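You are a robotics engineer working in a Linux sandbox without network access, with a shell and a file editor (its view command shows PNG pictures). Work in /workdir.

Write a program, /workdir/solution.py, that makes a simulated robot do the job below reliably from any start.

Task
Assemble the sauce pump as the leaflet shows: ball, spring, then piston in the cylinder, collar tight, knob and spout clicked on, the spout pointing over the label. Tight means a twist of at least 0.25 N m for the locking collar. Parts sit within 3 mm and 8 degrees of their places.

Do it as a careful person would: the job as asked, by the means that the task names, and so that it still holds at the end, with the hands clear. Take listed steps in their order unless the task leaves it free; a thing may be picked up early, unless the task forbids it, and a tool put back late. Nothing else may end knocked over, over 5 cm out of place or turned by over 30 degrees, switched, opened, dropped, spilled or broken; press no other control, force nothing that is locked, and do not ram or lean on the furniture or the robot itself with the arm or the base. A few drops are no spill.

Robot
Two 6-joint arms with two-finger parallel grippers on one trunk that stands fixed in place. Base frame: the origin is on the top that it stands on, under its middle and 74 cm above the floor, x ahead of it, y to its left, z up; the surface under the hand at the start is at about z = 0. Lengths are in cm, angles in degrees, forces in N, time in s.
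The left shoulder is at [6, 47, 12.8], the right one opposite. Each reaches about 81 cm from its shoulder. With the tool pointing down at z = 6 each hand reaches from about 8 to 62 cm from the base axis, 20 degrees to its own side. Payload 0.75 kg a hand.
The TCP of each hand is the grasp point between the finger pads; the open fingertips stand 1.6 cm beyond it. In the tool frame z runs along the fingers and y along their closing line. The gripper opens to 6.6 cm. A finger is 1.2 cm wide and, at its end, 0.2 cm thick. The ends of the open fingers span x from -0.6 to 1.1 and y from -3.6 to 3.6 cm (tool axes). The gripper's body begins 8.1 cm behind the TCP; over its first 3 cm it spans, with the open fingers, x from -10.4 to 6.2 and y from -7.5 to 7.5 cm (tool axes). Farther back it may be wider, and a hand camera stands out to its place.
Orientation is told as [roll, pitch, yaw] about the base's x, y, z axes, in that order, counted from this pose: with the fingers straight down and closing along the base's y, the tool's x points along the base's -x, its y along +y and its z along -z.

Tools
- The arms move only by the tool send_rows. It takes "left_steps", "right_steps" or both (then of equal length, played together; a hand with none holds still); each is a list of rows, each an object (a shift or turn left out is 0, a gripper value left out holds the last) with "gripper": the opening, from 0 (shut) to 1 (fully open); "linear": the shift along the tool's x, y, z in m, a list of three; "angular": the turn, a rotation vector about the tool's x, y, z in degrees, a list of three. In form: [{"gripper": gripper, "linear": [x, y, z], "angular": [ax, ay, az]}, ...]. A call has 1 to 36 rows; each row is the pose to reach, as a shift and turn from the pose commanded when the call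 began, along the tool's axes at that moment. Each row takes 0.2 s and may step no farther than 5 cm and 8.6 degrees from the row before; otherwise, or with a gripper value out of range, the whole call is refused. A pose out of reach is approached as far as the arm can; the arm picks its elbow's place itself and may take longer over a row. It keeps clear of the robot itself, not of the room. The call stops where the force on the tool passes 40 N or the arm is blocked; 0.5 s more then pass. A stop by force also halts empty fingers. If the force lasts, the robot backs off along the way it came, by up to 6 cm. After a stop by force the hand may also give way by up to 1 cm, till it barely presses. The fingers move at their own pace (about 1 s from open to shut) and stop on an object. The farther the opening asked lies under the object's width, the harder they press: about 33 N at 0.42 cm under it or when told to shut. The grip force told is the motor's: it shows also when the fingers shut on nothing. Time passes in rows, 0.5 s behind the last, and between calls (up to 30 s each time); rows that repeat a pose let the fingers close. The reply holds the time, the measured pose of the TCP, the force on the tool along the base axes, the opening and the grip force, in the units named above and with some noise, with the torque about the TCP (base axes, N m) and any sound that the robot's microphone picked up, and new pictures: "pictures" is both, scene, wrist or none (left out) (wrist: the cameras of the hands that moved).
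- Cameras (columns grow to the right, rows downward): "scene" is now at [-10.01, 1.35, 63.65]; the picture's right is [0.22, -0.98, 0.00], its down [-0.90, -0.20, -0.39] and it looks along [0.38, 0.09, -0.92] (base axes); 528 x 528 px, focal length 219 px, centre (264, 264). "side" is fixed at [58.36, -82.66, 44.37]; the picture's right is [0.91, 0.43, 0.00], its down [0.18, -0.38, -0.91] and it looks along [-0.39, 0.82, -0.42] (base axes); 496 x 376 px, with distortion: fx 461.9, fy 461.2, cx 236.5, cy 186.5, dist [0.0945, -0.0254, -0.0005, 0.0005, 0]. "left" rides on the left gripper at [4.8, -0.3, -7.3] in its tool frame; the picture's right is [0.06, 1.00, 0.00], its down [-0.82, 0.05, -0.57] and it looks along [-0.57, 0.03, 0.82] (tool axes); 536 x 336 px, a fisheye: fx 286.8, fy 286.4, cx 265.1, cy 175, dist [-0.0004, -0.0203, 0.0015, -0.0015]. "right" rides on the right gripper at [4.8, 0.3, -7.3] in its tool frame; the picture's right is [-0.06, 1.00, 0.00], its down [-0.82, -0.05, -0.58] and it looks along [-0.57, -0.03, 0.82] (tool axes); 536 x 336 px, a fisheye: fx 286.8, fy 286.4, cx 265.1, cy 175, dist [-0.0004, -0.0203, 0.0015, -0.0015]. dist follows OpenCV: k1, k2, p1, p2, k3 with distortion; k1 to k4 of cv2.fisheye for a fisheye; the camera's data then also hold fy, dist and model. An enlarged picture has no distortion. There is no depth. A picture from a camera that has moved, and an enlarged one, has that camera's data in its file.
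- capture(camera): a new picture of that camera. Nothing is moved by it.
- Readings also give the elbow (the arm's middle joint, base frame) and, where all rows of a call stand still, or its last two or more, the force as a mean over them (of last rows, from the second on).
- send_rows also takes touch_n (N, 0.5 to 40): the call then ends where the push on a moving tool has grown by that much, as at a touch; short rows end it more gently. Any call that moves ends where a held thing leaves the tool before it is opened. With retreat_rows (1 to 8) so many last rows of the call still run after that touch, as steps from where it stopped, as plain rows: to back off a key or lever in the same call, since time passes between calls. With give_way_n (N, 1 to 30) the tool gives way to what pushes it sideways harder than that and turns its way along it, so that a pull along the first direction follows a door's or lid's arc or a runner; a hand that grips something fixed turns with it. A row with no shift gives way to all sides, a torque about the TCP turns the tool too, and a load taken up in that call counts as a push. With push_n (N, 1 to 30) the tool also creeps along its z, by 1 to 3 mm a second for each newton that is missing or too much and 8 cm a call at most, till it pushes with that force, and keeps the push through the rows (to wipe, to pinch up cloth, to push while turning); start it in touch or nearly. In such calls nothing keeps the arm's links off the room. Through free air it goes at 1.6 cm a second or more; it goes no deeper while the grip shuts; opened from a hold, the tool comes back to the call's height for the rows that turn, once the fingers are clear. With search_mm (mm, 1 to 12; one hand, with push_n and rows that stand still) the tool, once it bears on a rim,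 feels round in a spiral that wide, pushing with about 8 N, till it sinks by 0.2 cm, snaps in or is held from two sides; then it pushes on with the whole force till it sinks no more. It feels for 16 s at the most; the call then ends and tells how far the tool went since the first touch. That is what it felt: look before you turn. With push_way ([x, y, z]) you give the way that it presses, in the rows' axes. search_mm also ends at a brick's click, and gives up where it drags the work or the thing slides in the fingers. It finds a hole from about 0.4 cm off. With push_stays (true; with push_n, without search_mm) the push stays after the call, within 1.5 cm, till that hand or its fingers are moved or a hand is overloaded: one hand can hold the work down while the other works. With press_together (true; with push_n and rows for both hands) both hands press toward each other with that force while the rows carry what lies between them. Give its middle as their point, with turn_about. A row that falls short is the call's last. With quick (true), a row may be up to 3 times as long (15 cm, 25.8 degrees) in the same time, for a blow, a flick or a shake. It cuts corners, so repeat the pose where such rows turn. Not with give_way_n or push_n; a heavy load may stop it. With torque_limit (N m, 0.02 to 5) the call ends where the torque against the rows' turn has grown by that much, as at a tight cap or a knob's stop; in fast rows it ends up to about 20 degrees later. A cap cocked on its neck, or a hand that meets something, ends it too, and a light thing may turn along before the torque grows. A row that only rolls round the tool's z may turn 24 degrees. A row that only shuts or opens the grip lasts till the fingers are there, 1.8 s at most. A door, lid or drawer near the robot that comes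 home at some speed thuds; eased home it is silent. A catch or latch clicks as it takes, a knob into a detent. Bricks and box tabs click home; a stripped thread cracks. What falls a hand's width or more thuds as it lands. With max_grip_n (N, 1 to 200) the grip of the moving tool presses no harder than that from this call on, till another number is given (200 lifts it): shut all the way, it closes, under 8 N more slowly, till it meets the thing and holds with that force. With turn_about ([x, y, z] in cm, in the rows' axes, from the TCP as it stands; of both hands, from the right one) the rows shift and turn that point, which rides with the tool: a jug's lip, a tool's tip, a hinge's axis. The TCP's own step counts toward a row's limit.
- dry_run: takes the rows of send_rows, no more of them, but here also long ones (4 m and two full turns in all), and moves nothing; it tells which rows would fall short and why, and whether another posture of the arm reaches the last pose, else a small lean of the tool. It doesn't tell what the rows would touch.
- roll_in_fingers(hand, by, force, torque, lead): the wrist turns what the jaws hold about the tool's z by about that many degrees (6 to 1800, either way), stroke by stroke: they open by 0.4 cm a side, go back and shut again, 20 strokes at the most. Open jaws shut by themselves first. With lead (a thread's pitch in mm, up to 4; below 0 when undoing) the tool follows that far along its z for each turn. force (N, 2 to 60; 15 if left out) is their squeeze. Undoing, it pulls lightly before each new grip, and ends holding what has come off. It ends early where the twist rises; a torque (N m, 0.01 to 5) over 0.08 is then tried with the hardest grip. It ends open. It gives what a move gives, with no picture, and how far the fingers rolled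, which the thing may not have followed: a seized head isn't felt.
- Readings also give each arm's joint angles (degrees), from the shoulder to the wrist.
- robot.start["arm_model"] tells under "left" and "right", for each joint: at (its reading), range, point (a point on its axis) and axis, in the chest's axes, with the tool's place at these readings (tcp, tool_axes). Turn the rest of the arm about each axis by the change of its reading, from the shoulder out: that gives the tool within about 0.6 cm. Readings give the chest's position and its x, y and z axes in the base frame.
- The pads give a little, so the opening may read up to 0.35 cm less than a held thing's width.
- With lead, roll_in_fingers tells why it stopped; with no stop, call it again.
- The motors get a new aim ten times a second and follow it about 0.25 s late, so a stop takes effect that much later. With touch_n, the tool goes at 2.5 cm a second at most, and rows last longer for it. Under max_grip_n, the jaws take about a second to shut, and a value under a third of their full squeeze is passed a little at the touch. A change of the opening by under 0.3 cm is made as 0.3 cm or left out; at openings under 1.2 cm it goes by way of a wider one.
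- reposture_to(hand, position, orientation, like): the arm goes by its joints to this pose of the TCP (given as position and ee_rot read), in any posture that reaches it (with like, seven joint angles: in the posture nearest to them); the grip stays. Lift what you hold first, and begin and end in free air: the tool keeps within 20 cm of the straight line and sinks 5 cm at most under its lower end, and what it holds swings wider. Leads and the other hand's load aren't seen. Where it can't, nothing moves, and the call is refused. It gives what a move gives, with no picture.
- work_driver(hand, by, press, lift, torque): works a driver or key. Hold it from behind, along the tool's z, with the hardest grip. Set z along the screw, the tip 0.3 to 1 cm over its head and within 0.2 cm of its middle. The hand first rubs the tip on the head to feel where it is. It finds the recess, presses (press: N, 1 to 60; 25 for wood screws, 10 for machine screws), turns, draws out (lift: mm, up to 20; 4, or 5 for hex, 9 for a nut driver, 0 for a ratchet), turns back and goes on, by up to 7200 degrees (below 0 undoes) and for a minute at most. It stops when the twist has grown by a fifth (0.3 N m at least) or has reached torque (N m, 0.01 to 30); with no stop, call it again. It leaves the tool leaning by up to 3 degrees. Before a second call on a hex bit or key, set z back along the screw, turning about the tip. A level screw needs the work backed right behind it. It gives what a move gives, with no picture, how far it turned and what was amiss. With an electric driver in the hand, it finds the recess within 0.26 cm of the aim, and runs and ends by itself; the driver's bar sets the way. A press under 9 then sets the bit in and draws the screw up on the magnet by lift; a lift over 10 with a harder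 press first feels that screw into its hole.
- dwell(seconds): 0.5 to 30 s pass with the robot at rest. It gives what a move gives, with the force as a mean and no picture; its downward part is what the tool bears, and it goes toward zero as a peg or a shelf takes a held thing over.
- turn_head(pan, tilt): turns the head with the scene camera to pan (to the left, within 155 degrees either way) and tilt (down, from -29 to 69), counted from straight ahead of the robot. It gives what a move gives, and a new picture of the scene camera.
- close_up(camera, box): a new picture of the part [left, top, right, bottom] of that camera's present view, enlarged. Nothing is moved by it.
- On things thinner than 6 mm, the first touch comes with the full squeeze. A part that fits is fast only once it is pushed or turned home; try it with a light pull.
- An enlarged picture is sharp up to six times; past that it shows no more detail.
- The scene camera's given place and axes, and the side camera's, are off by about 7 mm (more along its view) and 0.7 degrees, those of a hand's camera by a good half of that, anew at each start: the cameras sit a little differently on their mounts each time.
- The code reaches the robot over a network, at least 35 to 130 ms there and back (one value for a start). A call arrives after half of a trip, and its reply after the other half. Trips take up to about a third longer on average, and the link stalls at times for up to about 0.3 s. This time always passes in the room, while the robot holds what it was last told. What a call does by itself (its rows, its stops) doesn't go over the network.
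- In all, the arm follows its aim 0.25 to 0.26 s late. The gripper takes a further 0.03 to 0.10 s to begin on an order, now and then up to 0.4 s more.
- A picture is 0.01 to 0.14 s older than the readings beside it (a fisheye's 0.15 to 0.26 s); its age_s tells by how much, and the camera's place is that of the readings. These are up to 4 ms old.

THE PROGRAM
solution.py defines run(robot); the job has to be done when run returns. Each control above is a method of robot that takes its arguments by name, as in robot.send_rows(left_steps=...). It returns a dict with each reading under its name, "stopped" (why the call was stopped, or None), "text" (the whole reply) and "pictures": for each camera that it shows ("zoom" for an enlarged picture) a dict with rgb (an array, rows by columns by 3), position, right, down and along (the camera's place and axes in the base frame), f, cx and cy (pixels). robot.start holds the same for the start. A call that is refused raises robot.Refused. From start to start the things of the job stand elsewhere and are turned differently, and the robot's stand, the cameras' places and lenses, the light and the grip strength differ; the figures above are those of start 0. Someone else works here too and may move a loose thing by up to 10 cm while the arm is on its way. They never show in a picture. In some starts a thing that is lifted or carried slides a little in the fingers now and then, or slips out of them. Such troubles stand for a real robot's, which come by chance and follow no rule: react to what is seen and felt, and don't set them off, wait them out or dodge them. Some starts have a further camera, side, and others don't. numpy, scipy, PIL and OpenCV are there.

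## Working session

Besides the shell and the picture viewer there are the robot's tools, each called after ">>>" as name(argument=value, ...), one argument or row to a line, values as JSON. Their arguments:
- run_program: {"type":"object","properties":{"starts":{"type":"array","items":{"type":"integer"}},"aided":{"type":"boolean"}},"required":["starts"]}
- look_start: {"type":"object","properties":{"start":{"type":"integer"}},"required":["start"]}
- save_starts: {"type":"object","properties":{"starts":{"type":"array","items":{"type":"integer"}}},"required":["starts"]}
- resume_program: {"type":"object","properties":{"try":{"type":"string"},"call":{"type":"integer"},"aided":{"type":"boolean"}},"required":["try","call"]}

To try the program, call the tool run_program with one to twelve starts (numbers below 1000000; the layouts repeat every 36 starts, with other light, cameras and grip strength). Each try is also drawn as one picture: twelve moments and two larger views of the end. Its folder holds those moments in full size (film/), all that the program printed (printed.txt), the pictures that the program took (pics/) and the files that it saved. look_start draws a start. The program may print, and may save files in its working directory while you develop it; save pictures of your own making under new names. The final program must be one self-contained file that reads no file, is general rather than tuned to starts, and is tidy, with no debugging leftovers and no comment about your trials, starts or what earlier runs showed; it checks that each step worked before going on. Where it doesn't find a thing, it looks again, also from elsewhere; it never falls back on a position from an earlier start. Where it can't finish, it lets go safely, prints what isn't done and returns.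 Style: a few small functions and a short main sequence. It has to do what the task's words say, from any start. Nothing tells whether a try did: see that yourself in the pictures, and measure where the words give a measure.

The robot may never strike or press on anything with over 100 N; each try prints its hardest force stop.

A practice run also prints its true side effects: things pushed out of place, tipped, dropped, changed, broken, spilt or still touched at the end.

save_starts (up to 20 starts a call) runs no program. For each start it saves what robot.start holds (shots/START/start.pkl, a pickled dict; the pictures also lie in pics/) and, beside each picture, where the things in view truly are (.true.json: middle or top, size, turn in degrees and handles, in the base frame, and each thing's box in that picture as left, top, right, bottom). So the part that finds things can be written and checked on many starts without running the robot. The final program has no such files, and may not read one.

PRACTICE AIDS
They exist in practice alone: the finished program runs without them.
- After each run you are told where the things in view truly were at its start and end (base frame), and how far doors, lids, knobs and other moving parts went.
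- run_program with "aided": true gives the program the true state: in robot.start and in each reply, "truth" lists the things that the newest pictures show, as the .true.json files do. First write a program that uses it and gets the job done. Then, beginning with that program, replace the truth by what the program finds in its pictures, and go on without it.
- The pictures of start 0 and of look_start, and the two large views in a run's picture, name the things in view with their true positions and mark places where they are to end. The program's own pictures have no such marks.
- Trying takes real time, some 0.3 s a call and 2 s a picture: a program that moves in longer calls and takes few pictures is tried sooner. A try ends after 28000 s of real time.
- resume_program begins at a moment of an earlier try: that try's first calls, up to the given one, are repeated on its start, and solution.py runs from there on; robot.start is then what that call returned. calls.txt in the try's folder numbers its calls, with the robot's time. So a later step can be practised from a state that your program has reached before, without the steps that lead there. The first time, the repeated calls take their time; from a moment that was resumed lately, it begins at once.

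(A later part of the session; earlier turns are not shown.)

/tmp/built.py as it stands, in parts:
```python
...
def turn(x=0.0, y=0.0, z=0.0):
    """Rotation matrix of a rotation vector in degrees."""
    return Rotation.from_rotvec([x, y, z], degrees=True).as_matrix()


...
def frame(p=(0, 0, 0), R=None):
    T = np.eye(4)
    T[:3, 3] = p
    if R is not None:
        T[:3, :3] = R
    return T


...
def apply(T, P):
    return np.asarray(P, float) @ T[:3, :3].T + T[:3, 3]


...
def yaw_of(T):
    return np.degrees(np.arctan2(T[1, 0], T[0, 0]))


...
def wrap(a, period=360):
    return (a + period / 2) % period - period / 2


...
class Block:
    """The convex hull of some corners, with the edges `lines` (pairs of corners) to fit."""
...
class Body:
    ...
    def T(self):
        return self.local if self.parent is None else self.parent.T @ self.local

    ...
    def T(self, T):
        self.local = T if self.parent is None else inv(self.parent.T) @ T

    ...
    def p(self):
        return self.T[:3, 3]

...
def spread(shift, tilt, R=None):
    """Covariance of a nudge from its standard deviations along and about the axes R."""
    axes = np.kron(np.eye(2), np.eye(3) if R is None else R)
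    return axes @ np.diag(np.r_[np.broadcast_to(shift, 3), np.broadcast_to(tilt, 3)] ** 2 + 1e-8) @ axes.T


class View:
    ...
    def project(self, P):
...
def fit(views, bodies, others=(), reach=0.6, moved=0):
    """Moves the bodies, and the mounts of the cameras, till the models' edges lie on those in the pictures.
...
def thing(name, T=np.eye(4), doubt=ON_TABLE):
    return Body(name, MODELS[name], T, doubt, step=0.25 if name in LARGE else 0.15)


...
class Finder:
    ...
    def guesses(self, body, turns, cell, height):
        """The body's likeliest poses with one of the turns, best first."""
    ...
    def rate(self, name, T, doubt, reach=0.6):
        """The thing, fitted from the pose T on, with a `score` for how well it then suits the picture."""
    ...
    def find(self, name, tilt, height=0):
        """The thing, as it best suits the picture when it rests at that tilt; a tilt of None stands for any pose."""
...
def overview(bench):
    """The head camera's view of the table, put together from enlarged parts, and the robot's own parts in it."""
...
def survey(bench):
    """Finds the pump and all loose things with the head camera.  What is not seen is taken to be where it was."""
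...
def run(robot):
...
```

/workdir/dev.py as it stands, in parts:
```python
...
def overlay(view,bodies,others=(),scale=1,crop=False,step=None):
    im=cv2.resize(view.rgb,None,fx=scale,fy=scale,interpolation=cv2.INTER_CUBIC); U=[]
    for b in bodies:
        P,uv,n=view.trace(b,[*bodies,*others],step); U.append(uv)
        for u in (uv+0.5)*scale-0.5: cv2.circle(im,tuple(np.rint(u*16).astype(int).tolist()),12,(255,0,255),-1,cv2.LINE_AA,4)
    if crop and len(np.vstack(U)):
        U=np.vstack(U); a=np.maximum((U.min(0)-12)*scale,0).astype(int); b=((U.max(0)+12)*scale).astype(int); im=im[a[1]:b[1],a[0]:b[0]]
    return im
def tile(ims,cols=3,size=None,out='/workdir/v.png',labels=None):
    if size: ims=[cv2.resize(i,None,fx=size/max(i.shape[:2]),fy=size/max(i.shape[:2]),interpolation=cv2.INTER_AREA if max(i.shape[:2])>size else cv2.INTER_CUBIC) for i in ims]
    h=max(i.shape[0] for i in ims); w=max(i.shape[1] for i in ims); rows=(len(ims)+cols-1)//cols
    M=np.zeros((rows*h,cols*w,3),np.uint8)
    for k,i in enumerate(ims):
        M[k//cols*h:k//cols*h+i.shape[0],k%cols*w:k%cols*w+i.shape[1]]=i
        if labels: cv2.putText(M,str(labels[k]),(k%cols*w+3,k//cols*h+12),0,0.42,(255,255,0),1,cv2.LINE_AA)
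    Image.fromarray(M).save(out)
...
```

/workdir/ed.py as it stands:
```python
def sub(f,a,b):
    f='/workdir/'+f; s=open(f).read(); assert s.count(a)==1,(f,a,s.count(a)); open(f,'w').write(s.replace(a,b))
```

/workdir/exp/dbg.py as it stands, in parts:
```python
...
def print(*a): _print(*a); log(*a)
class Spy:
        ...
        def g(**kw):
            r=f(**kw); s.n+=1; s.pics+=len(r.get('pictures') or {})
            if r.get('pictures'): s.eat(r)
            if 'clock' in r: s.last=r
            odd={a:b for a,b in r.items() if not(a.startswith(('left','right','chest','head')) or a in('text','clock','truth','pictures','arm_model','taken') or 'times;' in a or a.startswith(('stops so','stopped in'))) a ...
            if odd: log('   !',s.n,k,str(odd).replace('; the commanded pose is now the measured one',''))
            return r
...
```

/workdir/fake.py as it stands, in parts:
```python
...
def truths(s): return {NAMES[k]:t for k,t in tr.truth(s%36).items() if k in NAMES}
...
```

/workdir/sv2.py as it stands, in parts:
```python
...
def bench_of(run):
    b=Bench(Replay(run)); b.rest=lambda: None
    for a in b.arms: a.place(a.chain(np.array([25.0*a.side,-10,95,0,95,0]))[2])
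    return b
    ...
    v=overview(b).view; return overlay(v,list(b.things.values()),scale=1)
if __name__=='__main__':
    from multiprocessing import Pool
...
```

```bash
cd /workdir; grep -H FINAL runs/053_*/log.txt; wc -l sv3.out; grep -E "E[0-9]|NONE|ERR|\*" sv3.out; echo; grep -nE "look[0-9]+ |survey|all_round|Trouble:" runs/053_start73/log.txt | cut -c1-250 | head -24
```

```text
runs/053_start100/log.txt:FINAL
runs/053_start101/log.txt:FINAL spout[-0.3  0.1  0. ]y-1t0
runs/053_start102/log.txt:FINAL lid[-0.  0.  0.]y-4t0 spout[-0.3 -0.   0. ]y-3t0
runs/053_start73/log.txt:FINAL lid[-0.   0.1 -0. ]y-4t0 spout[-0.4  0.1 -0. ]y-3t0
runs/053_start80/log.txt:FINAL collar[ 0.2 -0.2 -0. ]y-0t0 knob[ 0.2 -0.2 -0. ]y-0t0 spout[-0.2 -0.2 -0. ]y-2t0
runs/053_start86/log.txt:FINAL knob[ 0.2 -0.2  0. ]y-0t1
runs/053_start94/log.txt:FINAL
runs/053_start95/log.txt:FINAL piston[ 0.2 -0.2 -0. ]y-0t0
runs/053_start96/log.txt:FINAL
runs/053_start97/log.txt:FINAL lid[-0.1  0.1  0. ]y-4t0 spout[-0.4  0.   0. ]y-2t0
runs/053_start98/log.txt:FINAL cylinder[ 0.1 -0.3  0. ]y-0t0 ball[ 0.1 -0.3  0. ]y0t0 spring[ 0.2 -0.3  0. ]y0t1 piston[-0.  -0.3  0. ]y-0t1 knob[-0.  -0.3  0. ]y-0t1
runs/053_start99/log.txt:FINAL cylinder[0.2 0.2 0. ]y-0t0 ball[0.2 0.2 0. ]y0t0 spring[0.1 0.3 0. ]y0t0 piston[0.1 0.2 0. ]y-0t0 collar[0.1 0.2 0. ]y-0t0 knob[0.1 0.2 0. ]y0t0
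73 sv3.out
044_start16 32s lea0.81 rac0.55 jar0.60 lid0.79 sta0.38 kno0.75 col0.73 cyl0.69 pis0.67 spr0.52 bal0.50 spo0.44* 
046_start33 ERR IndexError('list index out of range')
047_start34 ERR IndexError('list index out of range')
048_start41 38s lea0.62 rac0.55 jar0.39 lid0.73 sta0.44 kno0.74 col0.66 cyl0.31 pis0.65 spr0.69 bal0.47 spo0.39* 
048_start44 33s lea0.61 rac0.69 jar0.65 lid0.77 sta0.56 kno0.71 col0.71 cyl0.72 pis0.67 spr0.72 bal0.46 spo0.40*(E4.2) 
050_start41 41s lea0.62 rac0.55 jar0.39 lid0.73 sta0.47 kno0.74 col0.65 cyl0.30 pis0.64 spr0.67 bal0.45 spo0.40* 
051_start71 35s lea0.54 rac0.88 jar0.49 lid0.77 sta0.34 kno0.74 col0.64 cyl0.72 pis0.64 spr0.59 bal0.55 spo0.31(E20.6) 
051_start88 31s lea0.74 rac0.51 jar0.65 lid0.79 sta0.38 kno0.75 col0.70 cyl0.66 pis0.64 spr0.64 bal0.52 spo0.44* 
052_start77 30s lea0.67 rac0.70 jar0.55 lid0.72 sta0.54 kno0.75 col0.69 cyl0.35 pis0.56 spr0.59 bal0.35 spo0.41* 
052_start80 32s lea0.71 rac0.66 jar0.46 lid0.77 sta0.40 kno0.73 col0.71 cyl0.75 pis0.70 spr0.69 bal0.61 spo0.29*(E3.9) 

9:  survey # 17 leaflet:0.56 rack:0.59 jar:0.52[ 0.1 -0.   0. ] lid:0.79[ 0.1 -0.1 -0. ] stand:0.40[22.2  0.3 -0.1] knob:0.75[-0.1 -0.3 -0.1] collar:0.66[-0.1 -0.4 -0. ] cylinder:0.66[ 0.2  0.1 -0. ] spring:0.53[ 0.2  0.  -0.2] piston:0.61[0.1 0.2 0.
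12: look0 #21 get_bearings l ok hand[ 0.02 -0.46 -0.51  1.85 -0.39  2.36] lid:0.81/293[ 0.14 -0.06 -0.04]t0/0
15: look1 #24 get_bearings l ok hand[-0.36  0.17  0.18 -0.17  0.54  0.49] jar:0.59/435[ 0.11 -0.07 -0.  ]t0/0
19: look2 #28 get_bearings l FAIL hand[-0.03  0.01 -0.05  0.   -0.   -0.  ] stand:0.24/408[22.2   0.25 -0.05]t1/0
27: look3 #37 get_bearings r ok hand[-0.47 -0.15 -1.04 -5.18 -1.53 -0.27] rack:0.85/457
32: look4 #42 get_bearings r ok hand[-0.64 -0.36  0.06 -0.46  0.51  0.31] jar:0.47/424[ 0.18 -0.02 -0.  ]t0/0
35: look5 #45 get_bearings r FAIL hand[ 0.08  0.05  0.01  0.   -0.   -0.01] stand:0.23/379[22.2   0.25 -0.05]t1/0
39: look6 #49 get_bearings r ok hand[-0.18  0.1  -0.83 -0.5   0.38 -0.29] lid:0.83/292[ 0.18 -0.03 -0.04]t0/0
42: look7 #52 find_label r FAIL hand[ 0.02  0.02 -0.02 -0.    0.   -0.  ] stand:0.27/434[22.2   0.25 -0.05]t1/0
52:<run_path>.Trouble: the label is not to be seen
54:Trouble: the label is not to be seen.
67:  survey # 72 leaflet:0.58 rack:0.80 jar:0.52[ 0.1 -0.  -0. ] lid:0.80[ 0.1 -0.1 -0. ] knob:0.76[-0.1 -0.3 -0.1] collar:0.67[-0.1 -0.4 -0. ] cylinder:0.66[ 0.2  0.1 -0. ] spring:0.52[ 0.2  0.  -0.2] piston:0.63[0.1 0.2 0. ] ball:0.42[0.2 0.1 0. ] 
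68:  survey # 80 leaflet:0.58 rack:0.78 jar:0.52[ 0.1 -0.  -0. ] lid:0.80[ 0.1 -0.1 -0. ] knob:0.76[-0.1 -0.3 -0.1] collar:0.68[-0.1 -0.4 -0. ] cylinder:0.66[ 0.2  0.1 -0. ] spring:0.49[ 0.2  0.  -0.2] piston:0.63[0.1 0.2 0. ] ball:0.42[0.2 0.1 0. ] 
72: look8 #85 get_bearings l ok hand[-0.01 -0.07 -0.09 -0.2  -0.15  0.2 ] lid:0.83/292[ 0.11 -0.04 -0.04]t0/0
74: look9 #87 get_bearings l ok hand[-0.1   0.02  0.    0.05  0.07  0.  ] jar:0.59/437[ 0.11 -0.04 -0.02]t0/0
77: look10 #90 get_bearings l ok hand[-0.05  0.01 -0.03  0.01 -0.06 -0.02] stand:0.66/417[ 0.25  0.12 -0.05]t0/0
84: look11 #98 get_bearings r ok hand[ 0.16  0.11  0.03 -0.4  -0.31 -0.2 ] rack:0.81/451
87: look12 #101 get_bearings r ok hand[-0.01  0.01 -0.17 -0.38  0.24  0.15] stand:0.67/415[ 0.09 -0.14 -0.05]t0/0
89: look13 #103 get_bearings r ok hand[-0.03  0.03  0.22  0.17 -0.25  0.07] jar:0.45/445[ 0.15  0.03 -0.02]t0/0
92: look14 #106 find_label r ok hand[-0.01 -0.14 -0.3  -0.31  0.36 -0.05] stand:0.62/326[ 0.07 -0.26 -0.04]t0/0
101: look15 #111 close_on r ok hand[ 0.19  0.04 -0.05  0.15 -0.32 -0.03] jar:0.44/192[-0.04  0.24 -0.02]t0/0
103: look16 #113 close_on r ok hand[ 0.13 -0.   -0.05 -0.08 -0.13  0.07] jar:0.47/174[-0.    0.18 -0.02]t0/0
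114: look17 #125 insert r ok hand[ 0.05 -0.04 -0.14  0.02 -0.29 -0.08] stand:0.65/230[ 0.19 -0.21 -0.05]t0/0 jar:0.57/473[0.21 0.12 0.2 ]t0/0
119: look18 #131 insert r ok hand[ 0.08 -0.09 -0.16 -0.35 -0.12  0.18] jar:0.58/510[0.12 0.14 0.02]t1/1 stand:0.63/225[ 0.14 -0.01 -0.05]t0/0
```

```bash
cd /workdir && awk '/== put_in_knob/{f=1} f' runs/053_start80/log.txt | grep -E "look[0-9]+ |survey|all_round|^Trouble:|pick|inspect|!|==" | cut -c1-260
```

```text
== put_in_knob True call 529 pics 77 clock 852.2 cpu 123 knob[18.9, -8.1, 18.1]y-169.0t0
  all_round #550 spout True views 5 [-1.43 -0.51 -0.09]t2/2
  pick spout right seat cost 5.5 w1.06 lean 12 [ 16.  -9. 132. -13.  64. -67.]
 look50 #554 close_on r ok hand[-0.57 -0.09 -0.08 -0.    1.09  0.16] spout:0.70/176[-2.01 -0.4  -0.11]t2/2 rack:0.21/110
 look51 #557 close_on r ok hand[-0.36 -0.12 -0.09 -0.06  0.61  0.33] spout:0.67/180[-2.27 -0.37 -0.15]t2/2 rack:0.14/54
 look52 #574 insert r FAIL hand[ 0.05 -0.06 -0.04 -0.   -0.01 -0.  ] lid:0.74/296[-1.27 -0.56  0.07]t0/0 jar:0.65/24[-1.18 -0.71  0.04]t0/0 stand:0.72/243[-1.28 -0.74 -0.04]t0/0 spout:0.32/223[-1.52 -1.99  1.2 ]t1/35
Trouble: the spout or the lid is not to be seen.
  survey # 591 leaflet:0.53 rack:0.79 stand:0.40[-1.3 -0.7 -0. ]
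 look53 #596 insert r ok hand[ 0.08  0.1   0.06  0.35 -0.   -0.01] lid:0.80/288[-1.36 -0.49  0.07]t0/0 jar:0.75/23[-1.21 -0.6   0.04]t0/0 stand:0.73/238[-1.3  -0.66 -0.04]t1/0 spout:0.54/325[-1.71 -0.43  0.06]t32/34
 look54 #603 insert r ok hand[ 0.1   0.   -0.13  0.16  0.1  -0.03] spout:0.72/69[-1.22 -0.48 -0.08]t5/7 lid:0.80/138[-1.36 -0.44  0.08]t1/0 jar:0.71/11[-1.17 -0.53  0.05]t1/0 stand:0.73/234[-1.27 -0.62 -0.04]t1/0
 look55 #609 insert r ok hand[ 0.1  -0.02 -0.07  0.13 -0.01 -0.05] spout:0.60/64[-1.1  -0.43 -0.05]t3/2 lid:0.77/129[-1.39 -0.44  0.08]t1/0 jar:0.76/9[-1.2  -0.53  0.05]t1/0 stand:0.71/233[-1.29 -0.63 -0.04]t1/0
Trouble: the spout has missed its port.
  survey # 628 leaflet:0.56 rack:0.79 stand:0.40[-1.3 -0.6 -0. ]
Trouble: the spout sits badly in the fingers.
  survey # 643 leaflet:0.63 rack:0.78 stand:0.40[-1.3 -0.6 -0. ]
 look56 #649 set_down r ok hand[-0.01 -0.01 -0.14  0.    0.    0.  ] spout:0.75/161[-1.39 -0.34 -0.11]t10/10
  survey # 674 leaflet:0.63 rack:0.78 stand:0.40[-1.3 -0.6 -0. ] spout:0.30[-1.8 -0.8 -0. ]
  all_round #698 spout True views 5 [-1.09 -0.68  0.02]t98/97
  pick spout left hand cost 14.5 w1.88 lean 8 [-56.  59.  45.  -1.  68.  28.]
 look57 #709 close_on l ok hand[-0.06 -0.01  0.13 -0.16 -0.15  0.04] spout:0.36/233[-1.19 -0.93  0.03]t97/97
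 look58 #712 close_on l ok hand[-0.15  0.04 -0.06  0.07  0.07 -0.  ] spout:0.44/232[-1.2  -0.82  0.19]t96/97
 look59 #725 hand_over l ok hand[ 0.02  0.1  -0.02 -0.01 -0.01  0.  ] spout:0.59/230[-1.36 -0.31 -0.23]t45/47
 look60 #732 close_on r ok hand[ 0.11 -0.08 -0.05 -0.06 -0.11  0.  ] spout:0.71/130[-1.36 -0.49 -0.26]t46/47
 look61 #735 close_on r ok hand[ 0.1  -0.09 -0.07  0.01 -0.   -0.  ] spout:0.78/119[-1.34 -0.53 -0.25]t46/47
 look62 #754 insert r ok hand[ 0.15  0.13  0.05  0.59 -0.23  0.04] lid:0.77/326[-1.28 -0.48  0.08]t1/0 jar:0.82/30[-1.08 -0.47  0.05]t1/0 stand:0.73/271[-1.18 -0.58 -0.04]t1/0 spout:0.58/271[-1.28 -0.3   0.03]t4/4
 look63 #762 insert r ok hand[ 0.11 -0.02 -0.06  0.02 -0.    0.  ] spout:0.56/251[-1.31 -0.5   0.01]t1/1 lid:0.75/218[-1.33 -0.54  0.08]t1/0 jar:0.72/14[-1.13 -0.53  0.05]t1/0 stand:0.71/233[-1.23 -0.63 -0.04]t1/0
 look64 #772 insert r ok hand[ 0.11 -0.05 -0.03 -0.12  0.11 -0.02] spout:0.52/227[-1.33 -0.49 -0.1 ]t0/1 lid:0.79/195[-1.32 -0.48  0.18]t1/0 jar:0.67/10[-1.17 -0.56  0.05]t1/0 stand:0.72/235[-1.25 -0.66 -0.04]t1/0
   ! 775 send_rows {'heard': 'snap'}
 look65 #781 inspect r ok hand[ 0.03 -0.11 -0.02 -0.23 -0.34  0.11] spout:0.63/126[-1.19 -0.49 -0.13]t0/0 lid:0.75/107[-1.29 -0.52  0.08]t1/0 jar:0.44/4[-1.12 -0.55  0.05]t1/0 stand:0.66/106[-1.2  -0.65 -0.04]t1/0
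  inspect spout True [-0.02  0.03  0.  ] 1.1 spout[17.6, -16.3, 13.5]y-9.0t0
== put_in_spout True call 781 pics 142 clock 1388.2 cpu 263 spout[17.6, -16.3, 13.5]y-9.0t0
== rest True call 784 pics 142 clock 1400.4 cpu 263
```

```bash
cd /workdir && export OMP_NUM_THREADS=1 && python sv2.py 053_start73 051_start71; cat runs/051_start71/printed.txt; cat src/15_models.py
```

```text
051_start71 34s lea0.54 rac0.88 jar0.49 lid0.77 sta0.34 kno0.74 col0.64 cyl0.72 pis0.64 spr0.59 bal0.55 spo0.31(E20.6) 
053_start73 34s lea0.56 rac0.59 jar0.52 lid0.79 sta0.40(E22.1) kno0.75 col0.66 cyl0.66 pis0.61 spr0.53 bal0.41 spo0.26(E29.3) 
Trouble: the spout is not where it was.
The pump is assembled.

# ---------------------------------------------------------------- the parts (origin at the foot, label toward -y)


def bent(corners, cut):
    """A path through the corners, with each bend rounded off."""
    c, t = np.array(corners, float), np.linspace(0, 1, 9)[:, None]
    bends = [b + cut * ((1 - t) ** 2 * unit(a - b) + t ** 2 * unit(d - b)) for a, b, d in zip(c, c[1:], c[2:])]
    return np.vstack([c[:1], *bends, c[-1:]])


def box(xs, ys, zs, lines=()):
    return Block(list(itertools.product(xs, ys, zs)), lines)


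def drum(radius, height):
    return Lathe([(0, 0), (radius, 0), (radius, height), (0, height)])


FINGER = np.array([[0.7, 0, 1.6], [0.7, 0.16, 1.6], [-0.3, 0, 1.6], [1.49, 2.01, -2.5], [-2.5, 0.6, -4.5], [-0.3, 0.16, 1.6],
                   [2.6, 0.3, -2.7], [2.0, 2.2, -2.7], [-2.5, 2.2, -4.5], [2.6, 0.6, -5.0], [2.6, 2.6, -5.0]])


def fingers(opening):
    """The fingers and their carriages, in the tool's frame."""
    return [solid for side in (1, -1) for solid in (Block((FINGER + [0, opening / 2, 0]) * [1, side, 1]),
                                                    box((-3, 2.2), side * (opening / 2 + np.array([0.4, 3.8])), (-8, -3.4)))]


def finger_edges(opening):
    """The edges of the fingers that the hand's camera sees against the background."""
    return [Block((FINGER[:5] + [0, opening / 2, 0]) * [1, side, 1], [(1, 3), (0, 2), (2, 4)]) for side in (1, -1)]


PALM = Block([(x, y, z) for x, wide in ((-10.6, 3.6), (-3.2, 7.7), (3.2, 7.7), (6.4, 2)) for y in (-wide, wide) for z in (-8, -16)])
CORE = (3.35, 5.15)
NECK, PORT, DIMPLE = (0, 1.8), (0, -3.6), (0.5, 0, 2)
MODELS = {
    "stand": [Lathe([(0, 0), (2.05, 0), (2.05, 8.5), (1.9, 8.5), (1.75, 8.33), (1.75, 1.5), (0, 1.5)], core=CORE, rims=[2, 4])],
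    "jar": [Lathe([(0, 0), (1.4, 0), (1.65, 0.43), (1.65, 8.6), (1.5, 8.6), (1.35, 8.45), (1.35, 0.3), (0, 0.3)], core=CORE, rims=[2, 3, 5])],
    "lid": [Lathe([(0, 0), (1.1, 0), (1.3, 0.6), (1.85, 0.6), (1.85, 0.88), (0, 0.88)], core=CORE, rims=[4]),
            Lathe([(1.56, 0.88), (1.87, 0.88), (1.87, 3.0), (1.8, 3.1), (1.66, 3.1), (1.56, 3.0)], at=NECK, rims=[1, 5], plain=False),
            Lathe([(0.59, 0.88), (0.99, 0.88), (0.99, 1.9), (0.69, 1.9), (0.59, 1.8)], at=PORT, rims=[1, 4], plain=False)],
    "cylinder": [Lathe([(0, 0), (1.25, 0), (1.42, 0.15), (1.42, 9.62), (1.8, 9.62), (1.8, 10.8), (1.26, 10.8), (1.11, 10.64), (1.11, 1), (0, 1)],
                       rims=[2, 4, 5, 6, 7])],
    "piston": [Lathe([(0, 0), (0.9, 0), (1.05, 0.2), (1.05, 0.78), (1.05, 1.06), (1.05, 1.75), (0, 1.8)], rims=[2, 3, 4, 5]),
               Lathe([(0, 1.7), (0.49, 1.8), (0.49, 7.64), (0.38, 7.8), (0, 7.8)], rims=[2, 3], plain=False)],
    "spring": [Lathe([(0.82, 0.15), (0.99, 0.15), (0.99, 4.65), (0.82, 4.65)], rims=[1, 2, 3])],
    "collar": [Lathe([(2.0, 0), (2.5, 0), (2.5, 2.58), (2.31, 2.8), (0.56, 2.8), (0.56, 2.4), (2.0, 2.4)], rims=[1, 2, 3, 4])],
    "knob": [Lathe([(0, 0), (1.0, 0), (1.0, 1.3), (2.0, 1.3), (2.0, 2.3), (1.6, 2.7), (0, 2.7)], rims=[1, 3, 4, 5])],
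    "ball": [Ball(0.8)],
    "spout": [Lathe([(0, 0), (0.43, 0), (0.55, 0.14), (0.55, 1.2), (0.94, 1.2), (0.94, 2.76), (0.8, 2.9), (0.56, 2.9), (0, 2.9)], rims=[2, 4, 5, 7]),
              Tube(bent([(0, 0, 2.9), (0, 0, 5.9), (0, -5.98, 5.9), (0, -6.16, 4.27)], 1.4), 0.54)],
    "label": [box((-3, 3), (-7.25, -7.2), (2.85, 6.85), [(0, 1), (1, 5), (5, 4), (4, 0)])],
    "leaflet": [Block([(x, y, z) for x in (-21, 21) for y, z in ((-9.65, 0.2), (4.4, 26.4), (9.65, 0))], [(0, 1), (1, 4), (4, 3), (3, 0)])],
    "screws": [box((x - 0.6, x + 0.6), (-0.6, 0.6), (0.6, 1)) for x in (-11.2, 20.1)],
    "rack": [box((16, 17.2), (-4.6, -3.8), (0, 6.6)), box((16, 17.2), (-3.8, -2.5), (0, 2.2)), box((-12.4, 21.3), (-1.1, 1.1), (0, 0.6)),
             box((-9.95, 18.85), (-2.5, 2.5), (0, 2.2), [(1, 3), (3, 7), (7, 5), (5, 1), (0, 2), (2, 6), (6, 4), (4, 0)])]
    + [Lathe([(r, 2.2), (r + 0.02, 2.2), (r + 0.02, 2.18)], at=(x, 0), rims=[0], plain=False) for x, r in ((-5.5, 1.46), (5.6, 1.09), (11.05, 1.11), (16.6, 0.6))],
}
```

View /workdir/v.png

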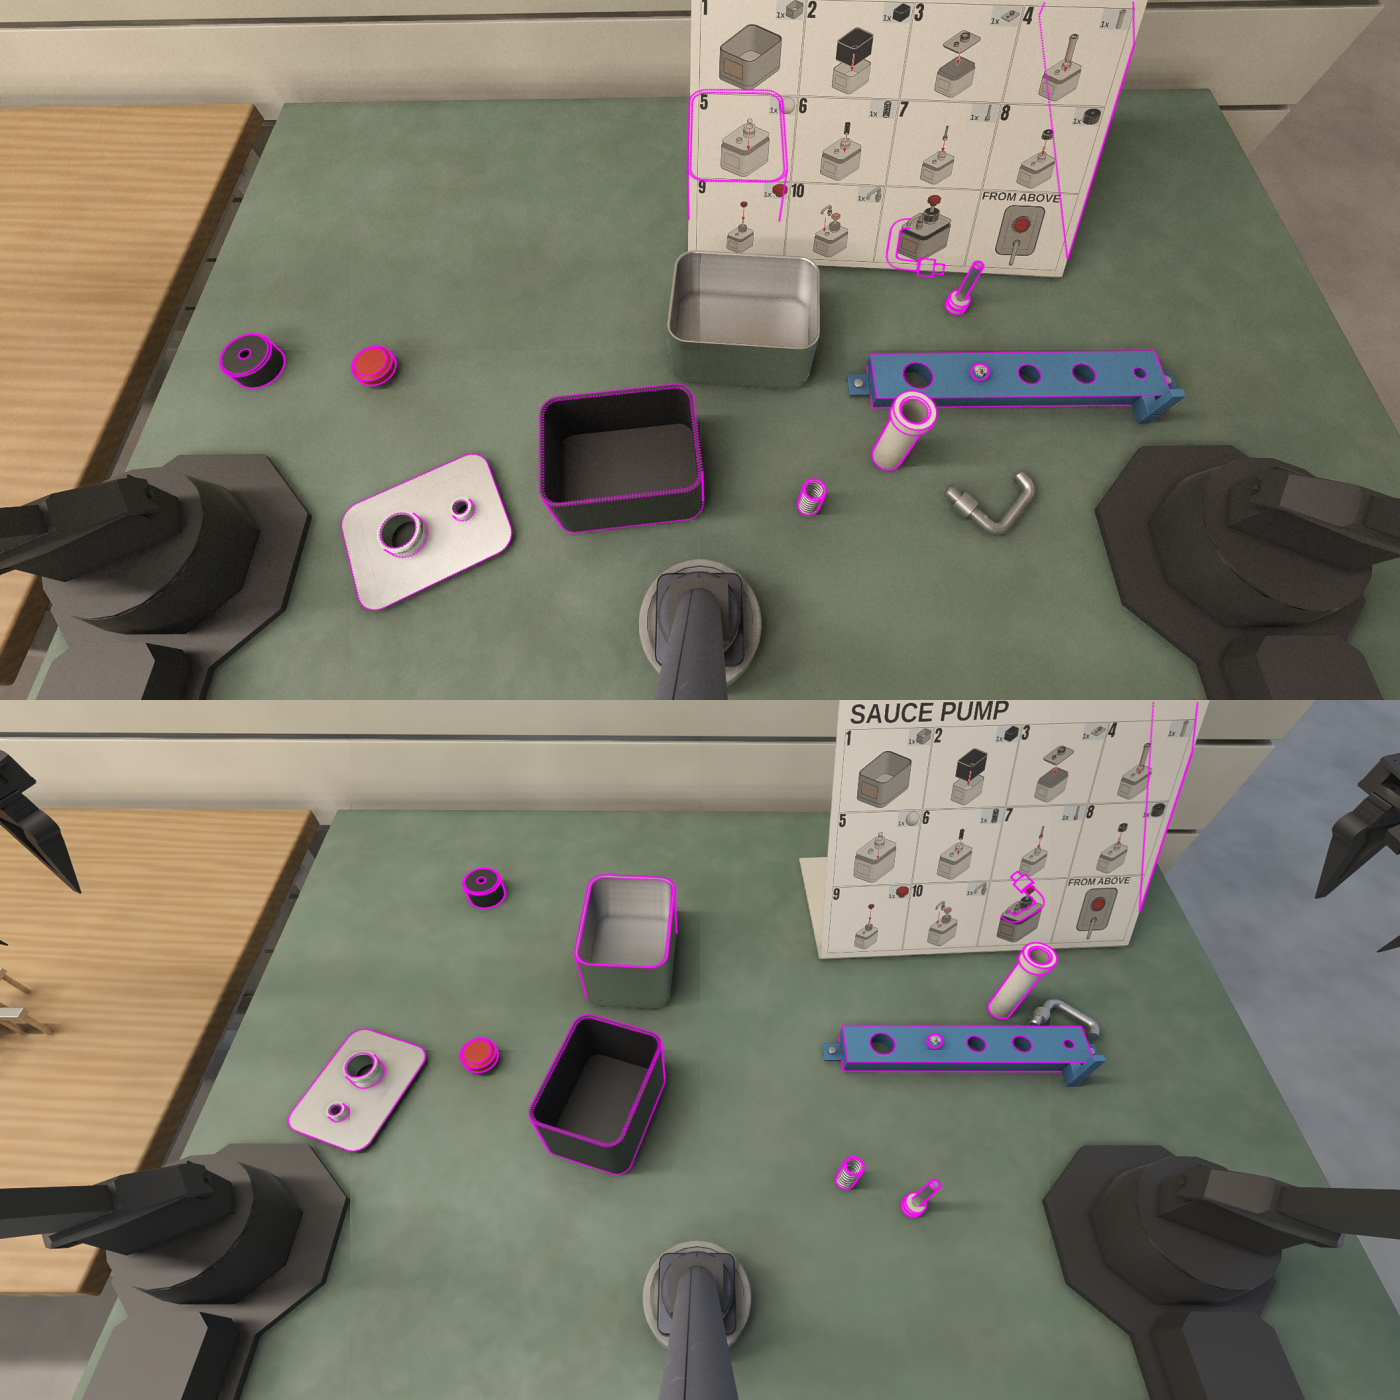

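```bash
cd /workdir && sed -n '/^class Block/,/^def hides/p' src/10_shapes.py; cat > lf.py <<'EOF'
from sv2 import *
import pickle
def prep(run):
    b=bench_of(run); f=overview(b); T=truths(int(run.split('start')[1])).get('leaflet')
    t0=time.process_time(); x=f.find('leaflet',0)
    if T is None: return f'{run} notruth {x.score:.2f} {x.p[:2].round(1)} {yaw_of(x.T):.0f}'
    e=np.linalg.norm(x.p[:2]-T['centre'][:2]); dy=wrap(yaw_of(x.T)-T['yaw'])
    return f'{run} {"BAD" if e>3 or abs(dy)>5 else "ok"} s{x.score:.2f} m{x.match:.2f} n{x.seen} e{e:.1f} dy{dy:.0f} yaw{T["yaw"]} t{time.process_time()-t0:.1f}'
def safe(r):
    try: return prep(r)
    except (IndexError,StopIteration): return None
if __name__=='__main__':
    from multiprocessing import Pool
    runs=sys.argv[1:] or [r for r in sorted(os.listdir('runs')) if r[:3]>='040']
    for o in Pool(2).imap(safe,runs):
        if o: print(o,flush=True)
EOF
export OMP_NUM_THREADS=1; python lf.py > lf0.out; grep -c ok lf0.out; grep -v ok lf0.out; awk '/ok/{print $3,$4,$5,$8}' lf0.out | sort | awk 'NR%8==1'
```

```text
class Block:
    """The convex hull of some corners, with the edges `lines` (pairs of corners) to fit."""

    def __init__(self, corners, lines=()):
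        self.corners, self.lines = np.array(corners, float), lines
        self.planes = np.unique(ConvexHull(self.corners).equations.round(5), axis=0)
        self.box = np.array([self.corners.min(0), self.corners.max(0)])

    def edges(self, eye, step):
        for i, j in self.lines:
            along = self.corners[j] - self.corners[i]
            share = (np.arange(n := max(3, int(np.linalg.norm(along) / step))) + 0.5)[:, None] / n
            yield self.corners[i] + share * along, np.tile(unit(along), (n, 1))

    def skin(self):
        return self.corners

    def inside(self):
        return np.vstack([self.corners + share * (self.corners.mean(0) - self.corners) for share in (0.15, 0.5)])

    def holds(self, P):
        return self.gap(P) < -0.02

    def gap(self, P):
        return (P @ self.planes[:, :3].T + self.planes[:, 3]).max(1)


def hides(solid, P, eye, step=0.08):
97
041_start11 BAD s0.65 m0.65 n434 e3.0 dy1 yaw-92.0 t1.1
048_start36 BAD s0.64 m0.64 n347 e3.0 dy-0 yaw-92.0 t0.9
051_start71 BAD s0.54 m0.54 n314 e33.1 dy56 yaw-87.0 t1.1
052_start78 BAD s0.63 m0.63 n360 e3.8 dy0 yaw-95.0 t1.0
053_start73 BAD s0.56 m0.56 n330 e27.5 dy67 yaw-94.0 t1.0
s0.30 m0.33 n384 yaw-94.0
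s0.56 m0.59 n336 yaw-89.0
s0.61 m0.61 n393 yaw-88.0
s0.64 m0.67 n330 yaw-94.0
s0.69 m0.69 n364 yaw-89.0
s0.71 m0.71 n383 yaw-88.0
s0.72 m0.72 n398 yaw-92.0
s0.74 m0.74 n394 yaw-88.0
s0.77 m0.77 n396 yaw-89.0
s0.80 m0.80 n388 yaw-96.0
s0.82 m0.87 n319 yaw-89.0
s0.85 m0.85 n350 yaw-90.0
s0.92 m0.92 n374 yaw-95.0
```

```bash
cd /workdir && sort -k3 -r lf0.out | head -4; cat > lf2.py <<'EOF'
from sv2 import *
ims=[]
for run in sys.argv[1:]:
    b=bench_of(run); survey(b); v=overview(b).view; x=b['leaflet']; x.spread=spread([.5,.5,.3],[1,1,1]); fit([v],[x],[o for o in b.things.values() if o is not x])
    a,up=np.array([0,-9.65,0.2]),np.array([0,14.05,26.2]); L=np.linalg.norm(up)
    U,V=np.meshgrid(np.arange(-23,23,0.05),np.arange(31,-1,-0.05))
    P=a+U[...,None]*[1,0,0]+V[...,None]*up/L
    uv=v.project(apply(x.T,P.reshape(-1,3))).reshape(*U.shape,2).astype(np.float32)
    im=cv2.remap(v.rgb,uv[...,0],uv[...,1],cv2.INTER_CUBIC); ims.append(im); g=im.mean(2)
    from scipy.ndimage import gaussian_filter1d as G
    for ax,c,sl in((0,U[0],g[250:560]),(1,V[:,0],g[:,80:840])):
        p=np.median(sl,ax); d=G(p,6)-G(p,0.7); print(run,ax,[(round(c[k],2),round(d[k])) for k in range(1,len(d)-1) if d[k]>4 and d[k]>=d[k-1] and d[k]>d[k+1]])
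    print(L,x.match)
tile(ims,2,700)
EOF
export OMP_NUM_THREADS=1; python lf2.py $(sort -k3 -r lf0.out | head -4 | cut -d' ' -f1)
```

```text
053_start94 ok s0.92 m0.92 n374 e0.9 dy-1 yaw-95.0 t0.9
053_start101 ok s0.91 m0.91 n572 e0.9 dy0 yaw-85.0 t1.2
041_start2 ok s0.88 m0.89 n389 e0.9 dy1 yaw-93.0 t1.0
048_start45 ok s0.87 m0.87 n381 e1.1 dy-1 yaw-82.0 t1.0
053_start94 0 [(np.float64(-21.1), 41), (np.float64(-20.05), 24), (np.float64(-14.85), 10), (np.float64(-10.1), 21), (np.float64(-10.0), 20), (np.float64(-5.0), 5), (np.float64(-4.7), 9), (np.float64(-4.55), 7), (np.float64(-0.05), 20), (np.float64(0.1), 20), (np.float64(4.85), 8), (np.float64(5.25), 11), (np.float64(5.95), 4), (np.float64(10.0), 21), (np.float64(10.15), 20), (np.float64(13.65), 16), (np.float64(15.35), 8), (np.float64(15.65), 6), (np.float64(16.65), 11), (np.float64(20.1), 19), (np.float64(21.1), 34)]
053_start94 1 [(np.float64(26.05), 41), (np.float64(18.35), 21), (np.float64(18.2), 23), (np.float64(9.6), 19), (np.float64(9.45), 19), (np.float64(0.8), 22), (np.float64(-0.15), 35)]
29.729488727524394 0.9451281220114263
053_start101 0 [(np.float64(-21.95), 16), (np.float64(-21.0), 20), (np.float64(-20.0), 13), (np.float64(-14.85), 12), (np.float64(-10.1), 28), (np.float64(-5.0), 4), (np.float64(-4.75), 10), (np.float64(-4.55), 7), (np.float64(0.0), 29), (np.float64(4.8), 7), (np.float64(5.2), 11), (np.float64(10.05), 32), (np.float64(13.6), 16), (np.float64(15.2), 10), (np.float64(15.65), 6), (np.float64(16.6), 11), (np.float64(20.05), 21), (np.float64(21.05), 36)]
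053_start101 1 [(np.float64(29.9), 23), (np.float64(26.75), 35), (np.float64(18.15), 19), (np.float64(18.0), 25), (np.float64(9.25), 24), (np.float64(0.65), 27), (np.float64(-0.25), 40)]
29.729488727524394 0.9192850256817415
041_start2 0 [(np.float64(-21.75), 15), (np.float64(-21.05), 16), (np.float64(-20.05), 40), (np.float64(-14.8), 11), (np.float64(-10.1), 28), (np.float64(-10.0), 30), (np.float64(-5.0), 9), (np.float64(-4.75), 10), (np.float64(-4.55), 8), (np.float64(0.0), 30), (np.float64(4.85), 6), (np.float64(5.25), 12), (np.float64(10.1), 32), (np.float64(13.6), 14), (np.float64(15.25), 7), (np.float64(15.35), 7), (np.float64(15.65), 9), (np.float64(16.65), 9), (np.float64(20.1), 23), (np.float64(21.1), 42)]
041_start2 1 [(np.float64(28.35), 64), (np.float64(26.95), 47), (np.float64(18.35), 24), (np.float64(18.15), 29), (np.float64(9.55), 24), (np.float64(9.4), 31), (np.float64(0.8), 31), (np.float64(-0.15), 36)]
29.729488727524394 0.912884771753242
048_start45 0 [(np.float64(-21.9), 21), (np.float64(-21.05), 9), (np.float64(-20.05), 35), (np.float64(-14.85), 13), (np.float64(-10.1), 28), (np.float64(-10.0), 24), (np.float64(-5.0), 7), (np.float64(-4.7), 11), (np.float64(-4.55), 9), (np.float64(-0.05), 24), (np.float64(0.1), 28), (np.float64(4.9), 7), (np.float64(5.25), 16), (np.float64(10.0), 24), (np.float64(10.15), 22), (np.float64(13.65), 17), (np.float64(15.35), 8), (np.float64(15.65), 6), (np.float64(16.65), 12), (np.float64(20.1), 20), (np.float64(21.1), 40)]
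048_start45 1 [(np.float64(27.0), 43), (np.float64(18.35), 28), (np.float64(18.2), 31), (np.float64(9.6), 24), (np.float64(9.45), 25), (np.float64(0.8), 31), (np.float64(-0.15), 42)]
29.729488727524394 0.8996686414006716
```

View /workdir/v.png

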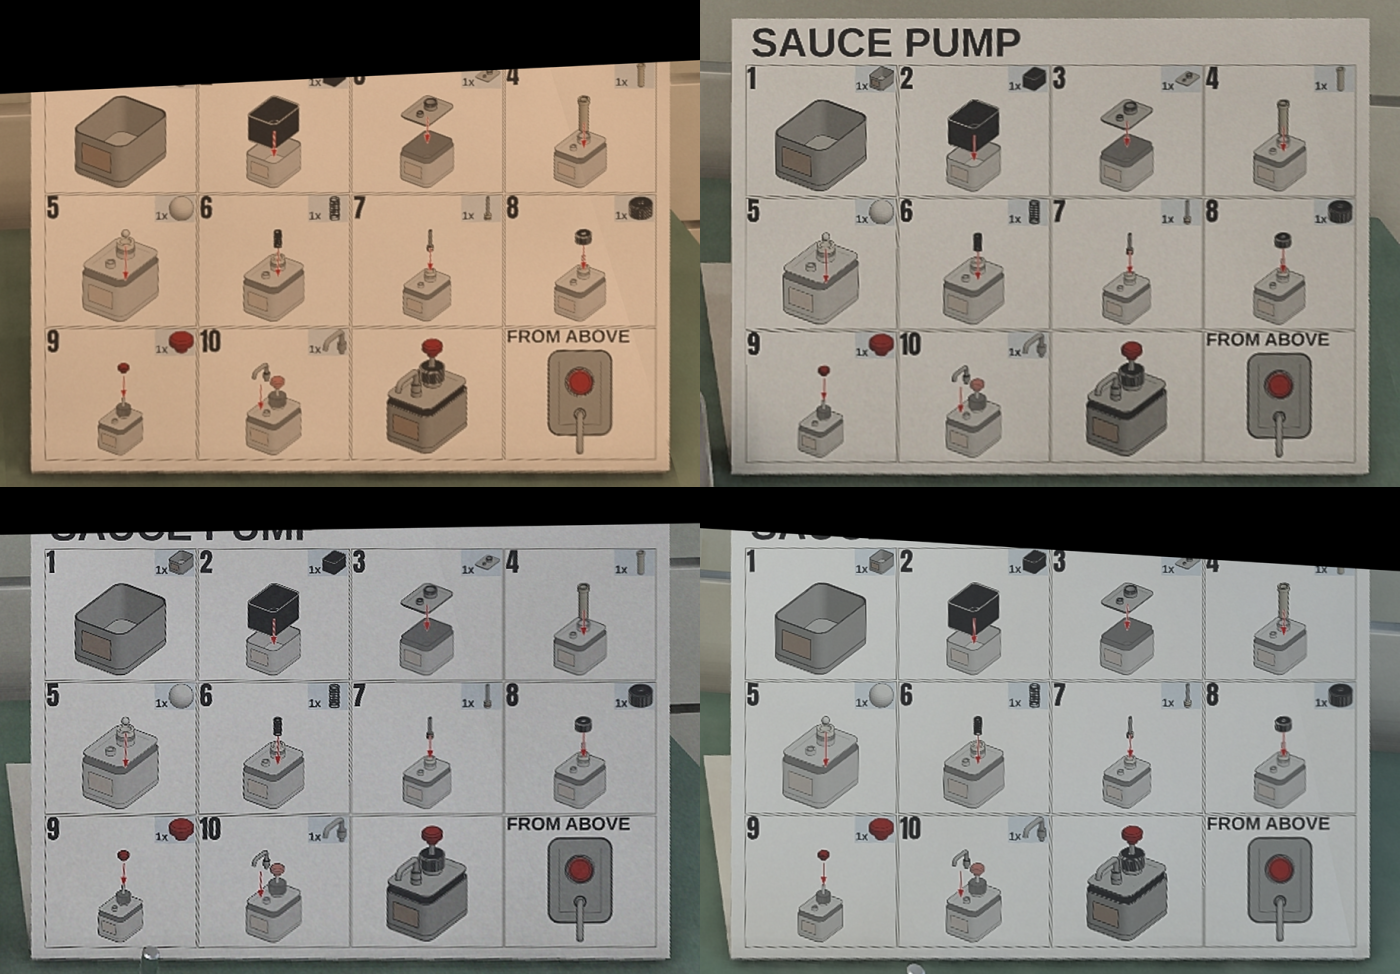

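```bash
cd /workdir && cat > e_.py <<'EOF'
from ed import sub
sub('src/15_models.py','''    "leaflet": [Block([(x, y, z) for x in (-21, 21) for y, z in ((-9.65, 0.2), (4.4, 26.4), (9.65, 0))], [(0, 1), (1, 4), (4, 3), (3, 0)])],
''','''    "leaflet": [Block([(x, 0.473 * s - 9.65, 0.881 * s + 0.2) for x, s in RULING] + [(-21, 9.65, 0), (21, 9.65, 0)], np.arange(18).reshape(9, 2))],
''')
sub('src/15_models.py','''CORE = (3.35, 5.15)
''','''RULING = [(x, s) for x in (-21, -10.05, 0, 10.05, 21) for s in (0, 29.7)] + [(x, s) for s in (0, 9.5, 18.25, 29.7) for x in (-21, 21)]
CORE = (3.35, 5.15)
''')
EOF
python e_.py; export OMP_NUM_THREADS=1; python lf.py > lf1.out; grep -c ok lf1.out; grep -v ok lf1.out; awk '/ok/{print $3,$4,$5,$6,$8,$9}' lf1.out | sort | awk 'NR<5||NR%10==1'; grep -E "start7[13] " lf1.out
```

```text
97
041_start11 BAD s0.43 m0.43 n1081 e4.1 dy1 yaw-92.0 t2.5
044_start17 BAD s0.19 m0.19 n862 e53.8 dy57 yaw-93.0 t2.4
048_start36 BAD s0.41 m0.42 n953 e3.0 dy0 yaw-92.0 t2.5
051_start89 BAD s0.35 m0.41 n974 e6.0 dy0 yaw-93.0 t2.7
052_start78 BAD s0.34 m0.34 n991 e4.1 dy0 yaw-95.0 t2.4
s0.38 m0.38 n1049 e1.0 yaw-94.0 t2.5
s0.38 m0.39 n1247 e2.2 yaw-99.0 t2.7
s0.39 m0.40 n1049 e1.0 yaw-94.0 t2.4
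s0.39 m0.40 n1054 e1.3 yaw-99.0 t2.0
s0.44 m0.45 n1025 e1.2 yaw-83.0 t2.2
s0.46 m0.47 n981 e1.1 yaw-82.0 t2.3
s0.50 m0.58 n943 e0.4 yaw-83.0 t2.1
s0.54 m0.54 n1054 e0.9 yaw-96.0 t2.1
s0.56 m0.56 n963 e0.8 yaw-90.0 t2.6
s0.59 m0.60 n1187 e0.8 yaw-96.0 t2.6
s0.63 m0.63 n945 e1.3 yaw-90.0 t2.1
s0.64 m0.66 n1049 e0.2 yaw-95.0 t1.8
s0.66 m0.68 n1019 e1.0 yaw-95.0 t2.5
051_start71 ok s0.45 m0.46 n1074 e1.2 dy2 yaw-87.0 t2.9
052_start73 ok s0.38 m0.38 n1049 e1.0 dy-1 yaw-94.0 t2.5
053_start73 ok s0.39 m0.40 n1049 e1.0 dy1 yaw-94.0 t2.4
```

```bash
cd /workdir && cat > lf3.py <<'EOF'
from sv2 import *
ims=[]
for run in sys.argv[1:]:
    b=bench_of(run); f=overview(b); x=f.find('leaflet',0); T=truths(int(run.split('start')[1]))['leaflet']; t=thing('leaflet',frame([*T['centre'][:2],0],turn(z=T['yaw'])))
    r=f.rate('leaflet',t.T,spread([4,4,.04],[.3,.3,3]),2.6); print(run,T['centre'],T['yaw'],x.p,r.p,r.score)
    body=thing('leaflet'); print([(G[:2,3].round(),round(yaw_of(G))) for G in f.guesses(body,[turn(z=y) for y in range(-150,-29,6)],1.33,0)])
    ims.append(overlay(f.view,[x,r],scale=1))
tile(ims,2,700)
EOF
export OMP_NUM_THREADS=1; python lf3.py 044_start17 051_start89 052_start78 041_start11
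```

```text
044_start17 [58.8, -23.0, 13.3] -93.0 [ 57.03 -76.77  -0.  ] [ 58.19 -22.72  -0.04] 0.5031435
[(array([ 61., -42.]), -30), (array([ 59., -40.]), -36), (array([ 57., -77.]), -36), (array([ 48., -38.]), -30), (array([ 49., -71.]), -30), (array([ 55., -23.]), -78), (array([ 59., -25.]), -90), (array([ 51., -70.]), -48)]
051_start89 [58.8, -23.0, 13.3] -93.0 [ 60.64 -17.3    0.01] [ 60.01 -21.62  -0.02] 0.6360471
[(array([ 41., -65.]), -30), (array([ 55., -73.]), -36), (array([ 53., -71.]), -42), (array([ 38., -63.]), -36), (array([ 45., -67.]), -42), (array([ 53., -36.]), -30), (array([ 61., -19.]), -96), (array([ 53., -33.]), -36)]
052_start78 [55.7, -25.4, 13.3] -95.0 [ 51.63 -24.92  -0.  ] [ 54.23 -23.99  -0.05] 0.32291785
[(array([ 51., -39.]), -30), (array([ 47., -37.]), -36), (array([ 53., -24.]), -90), (array([ 46., -40.]), -30), (array([ 51., -25.]), -96), (array([ 39., -19.]), -96), (array([ 40., -24.]), -96), (array([ 49., -36.]), -48)]
041_start11 [57.7, -27.3, 13.3] -92.0 [ 61.36 -29.18   0.01] [ 59.56 -28.2    0.01] 0.31887907
[(array([ 47., -74.]), -42), (array([ 61., -29.]), -90), (array([ 35., -67.]), -36), (array([ 47., -74.]), -30), (array([ 53., -76.]), -42), (array([ 57., -78.]), -48), (array([ 59., -29.]), -84), (array([ 45., -73.]), -36)]
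```

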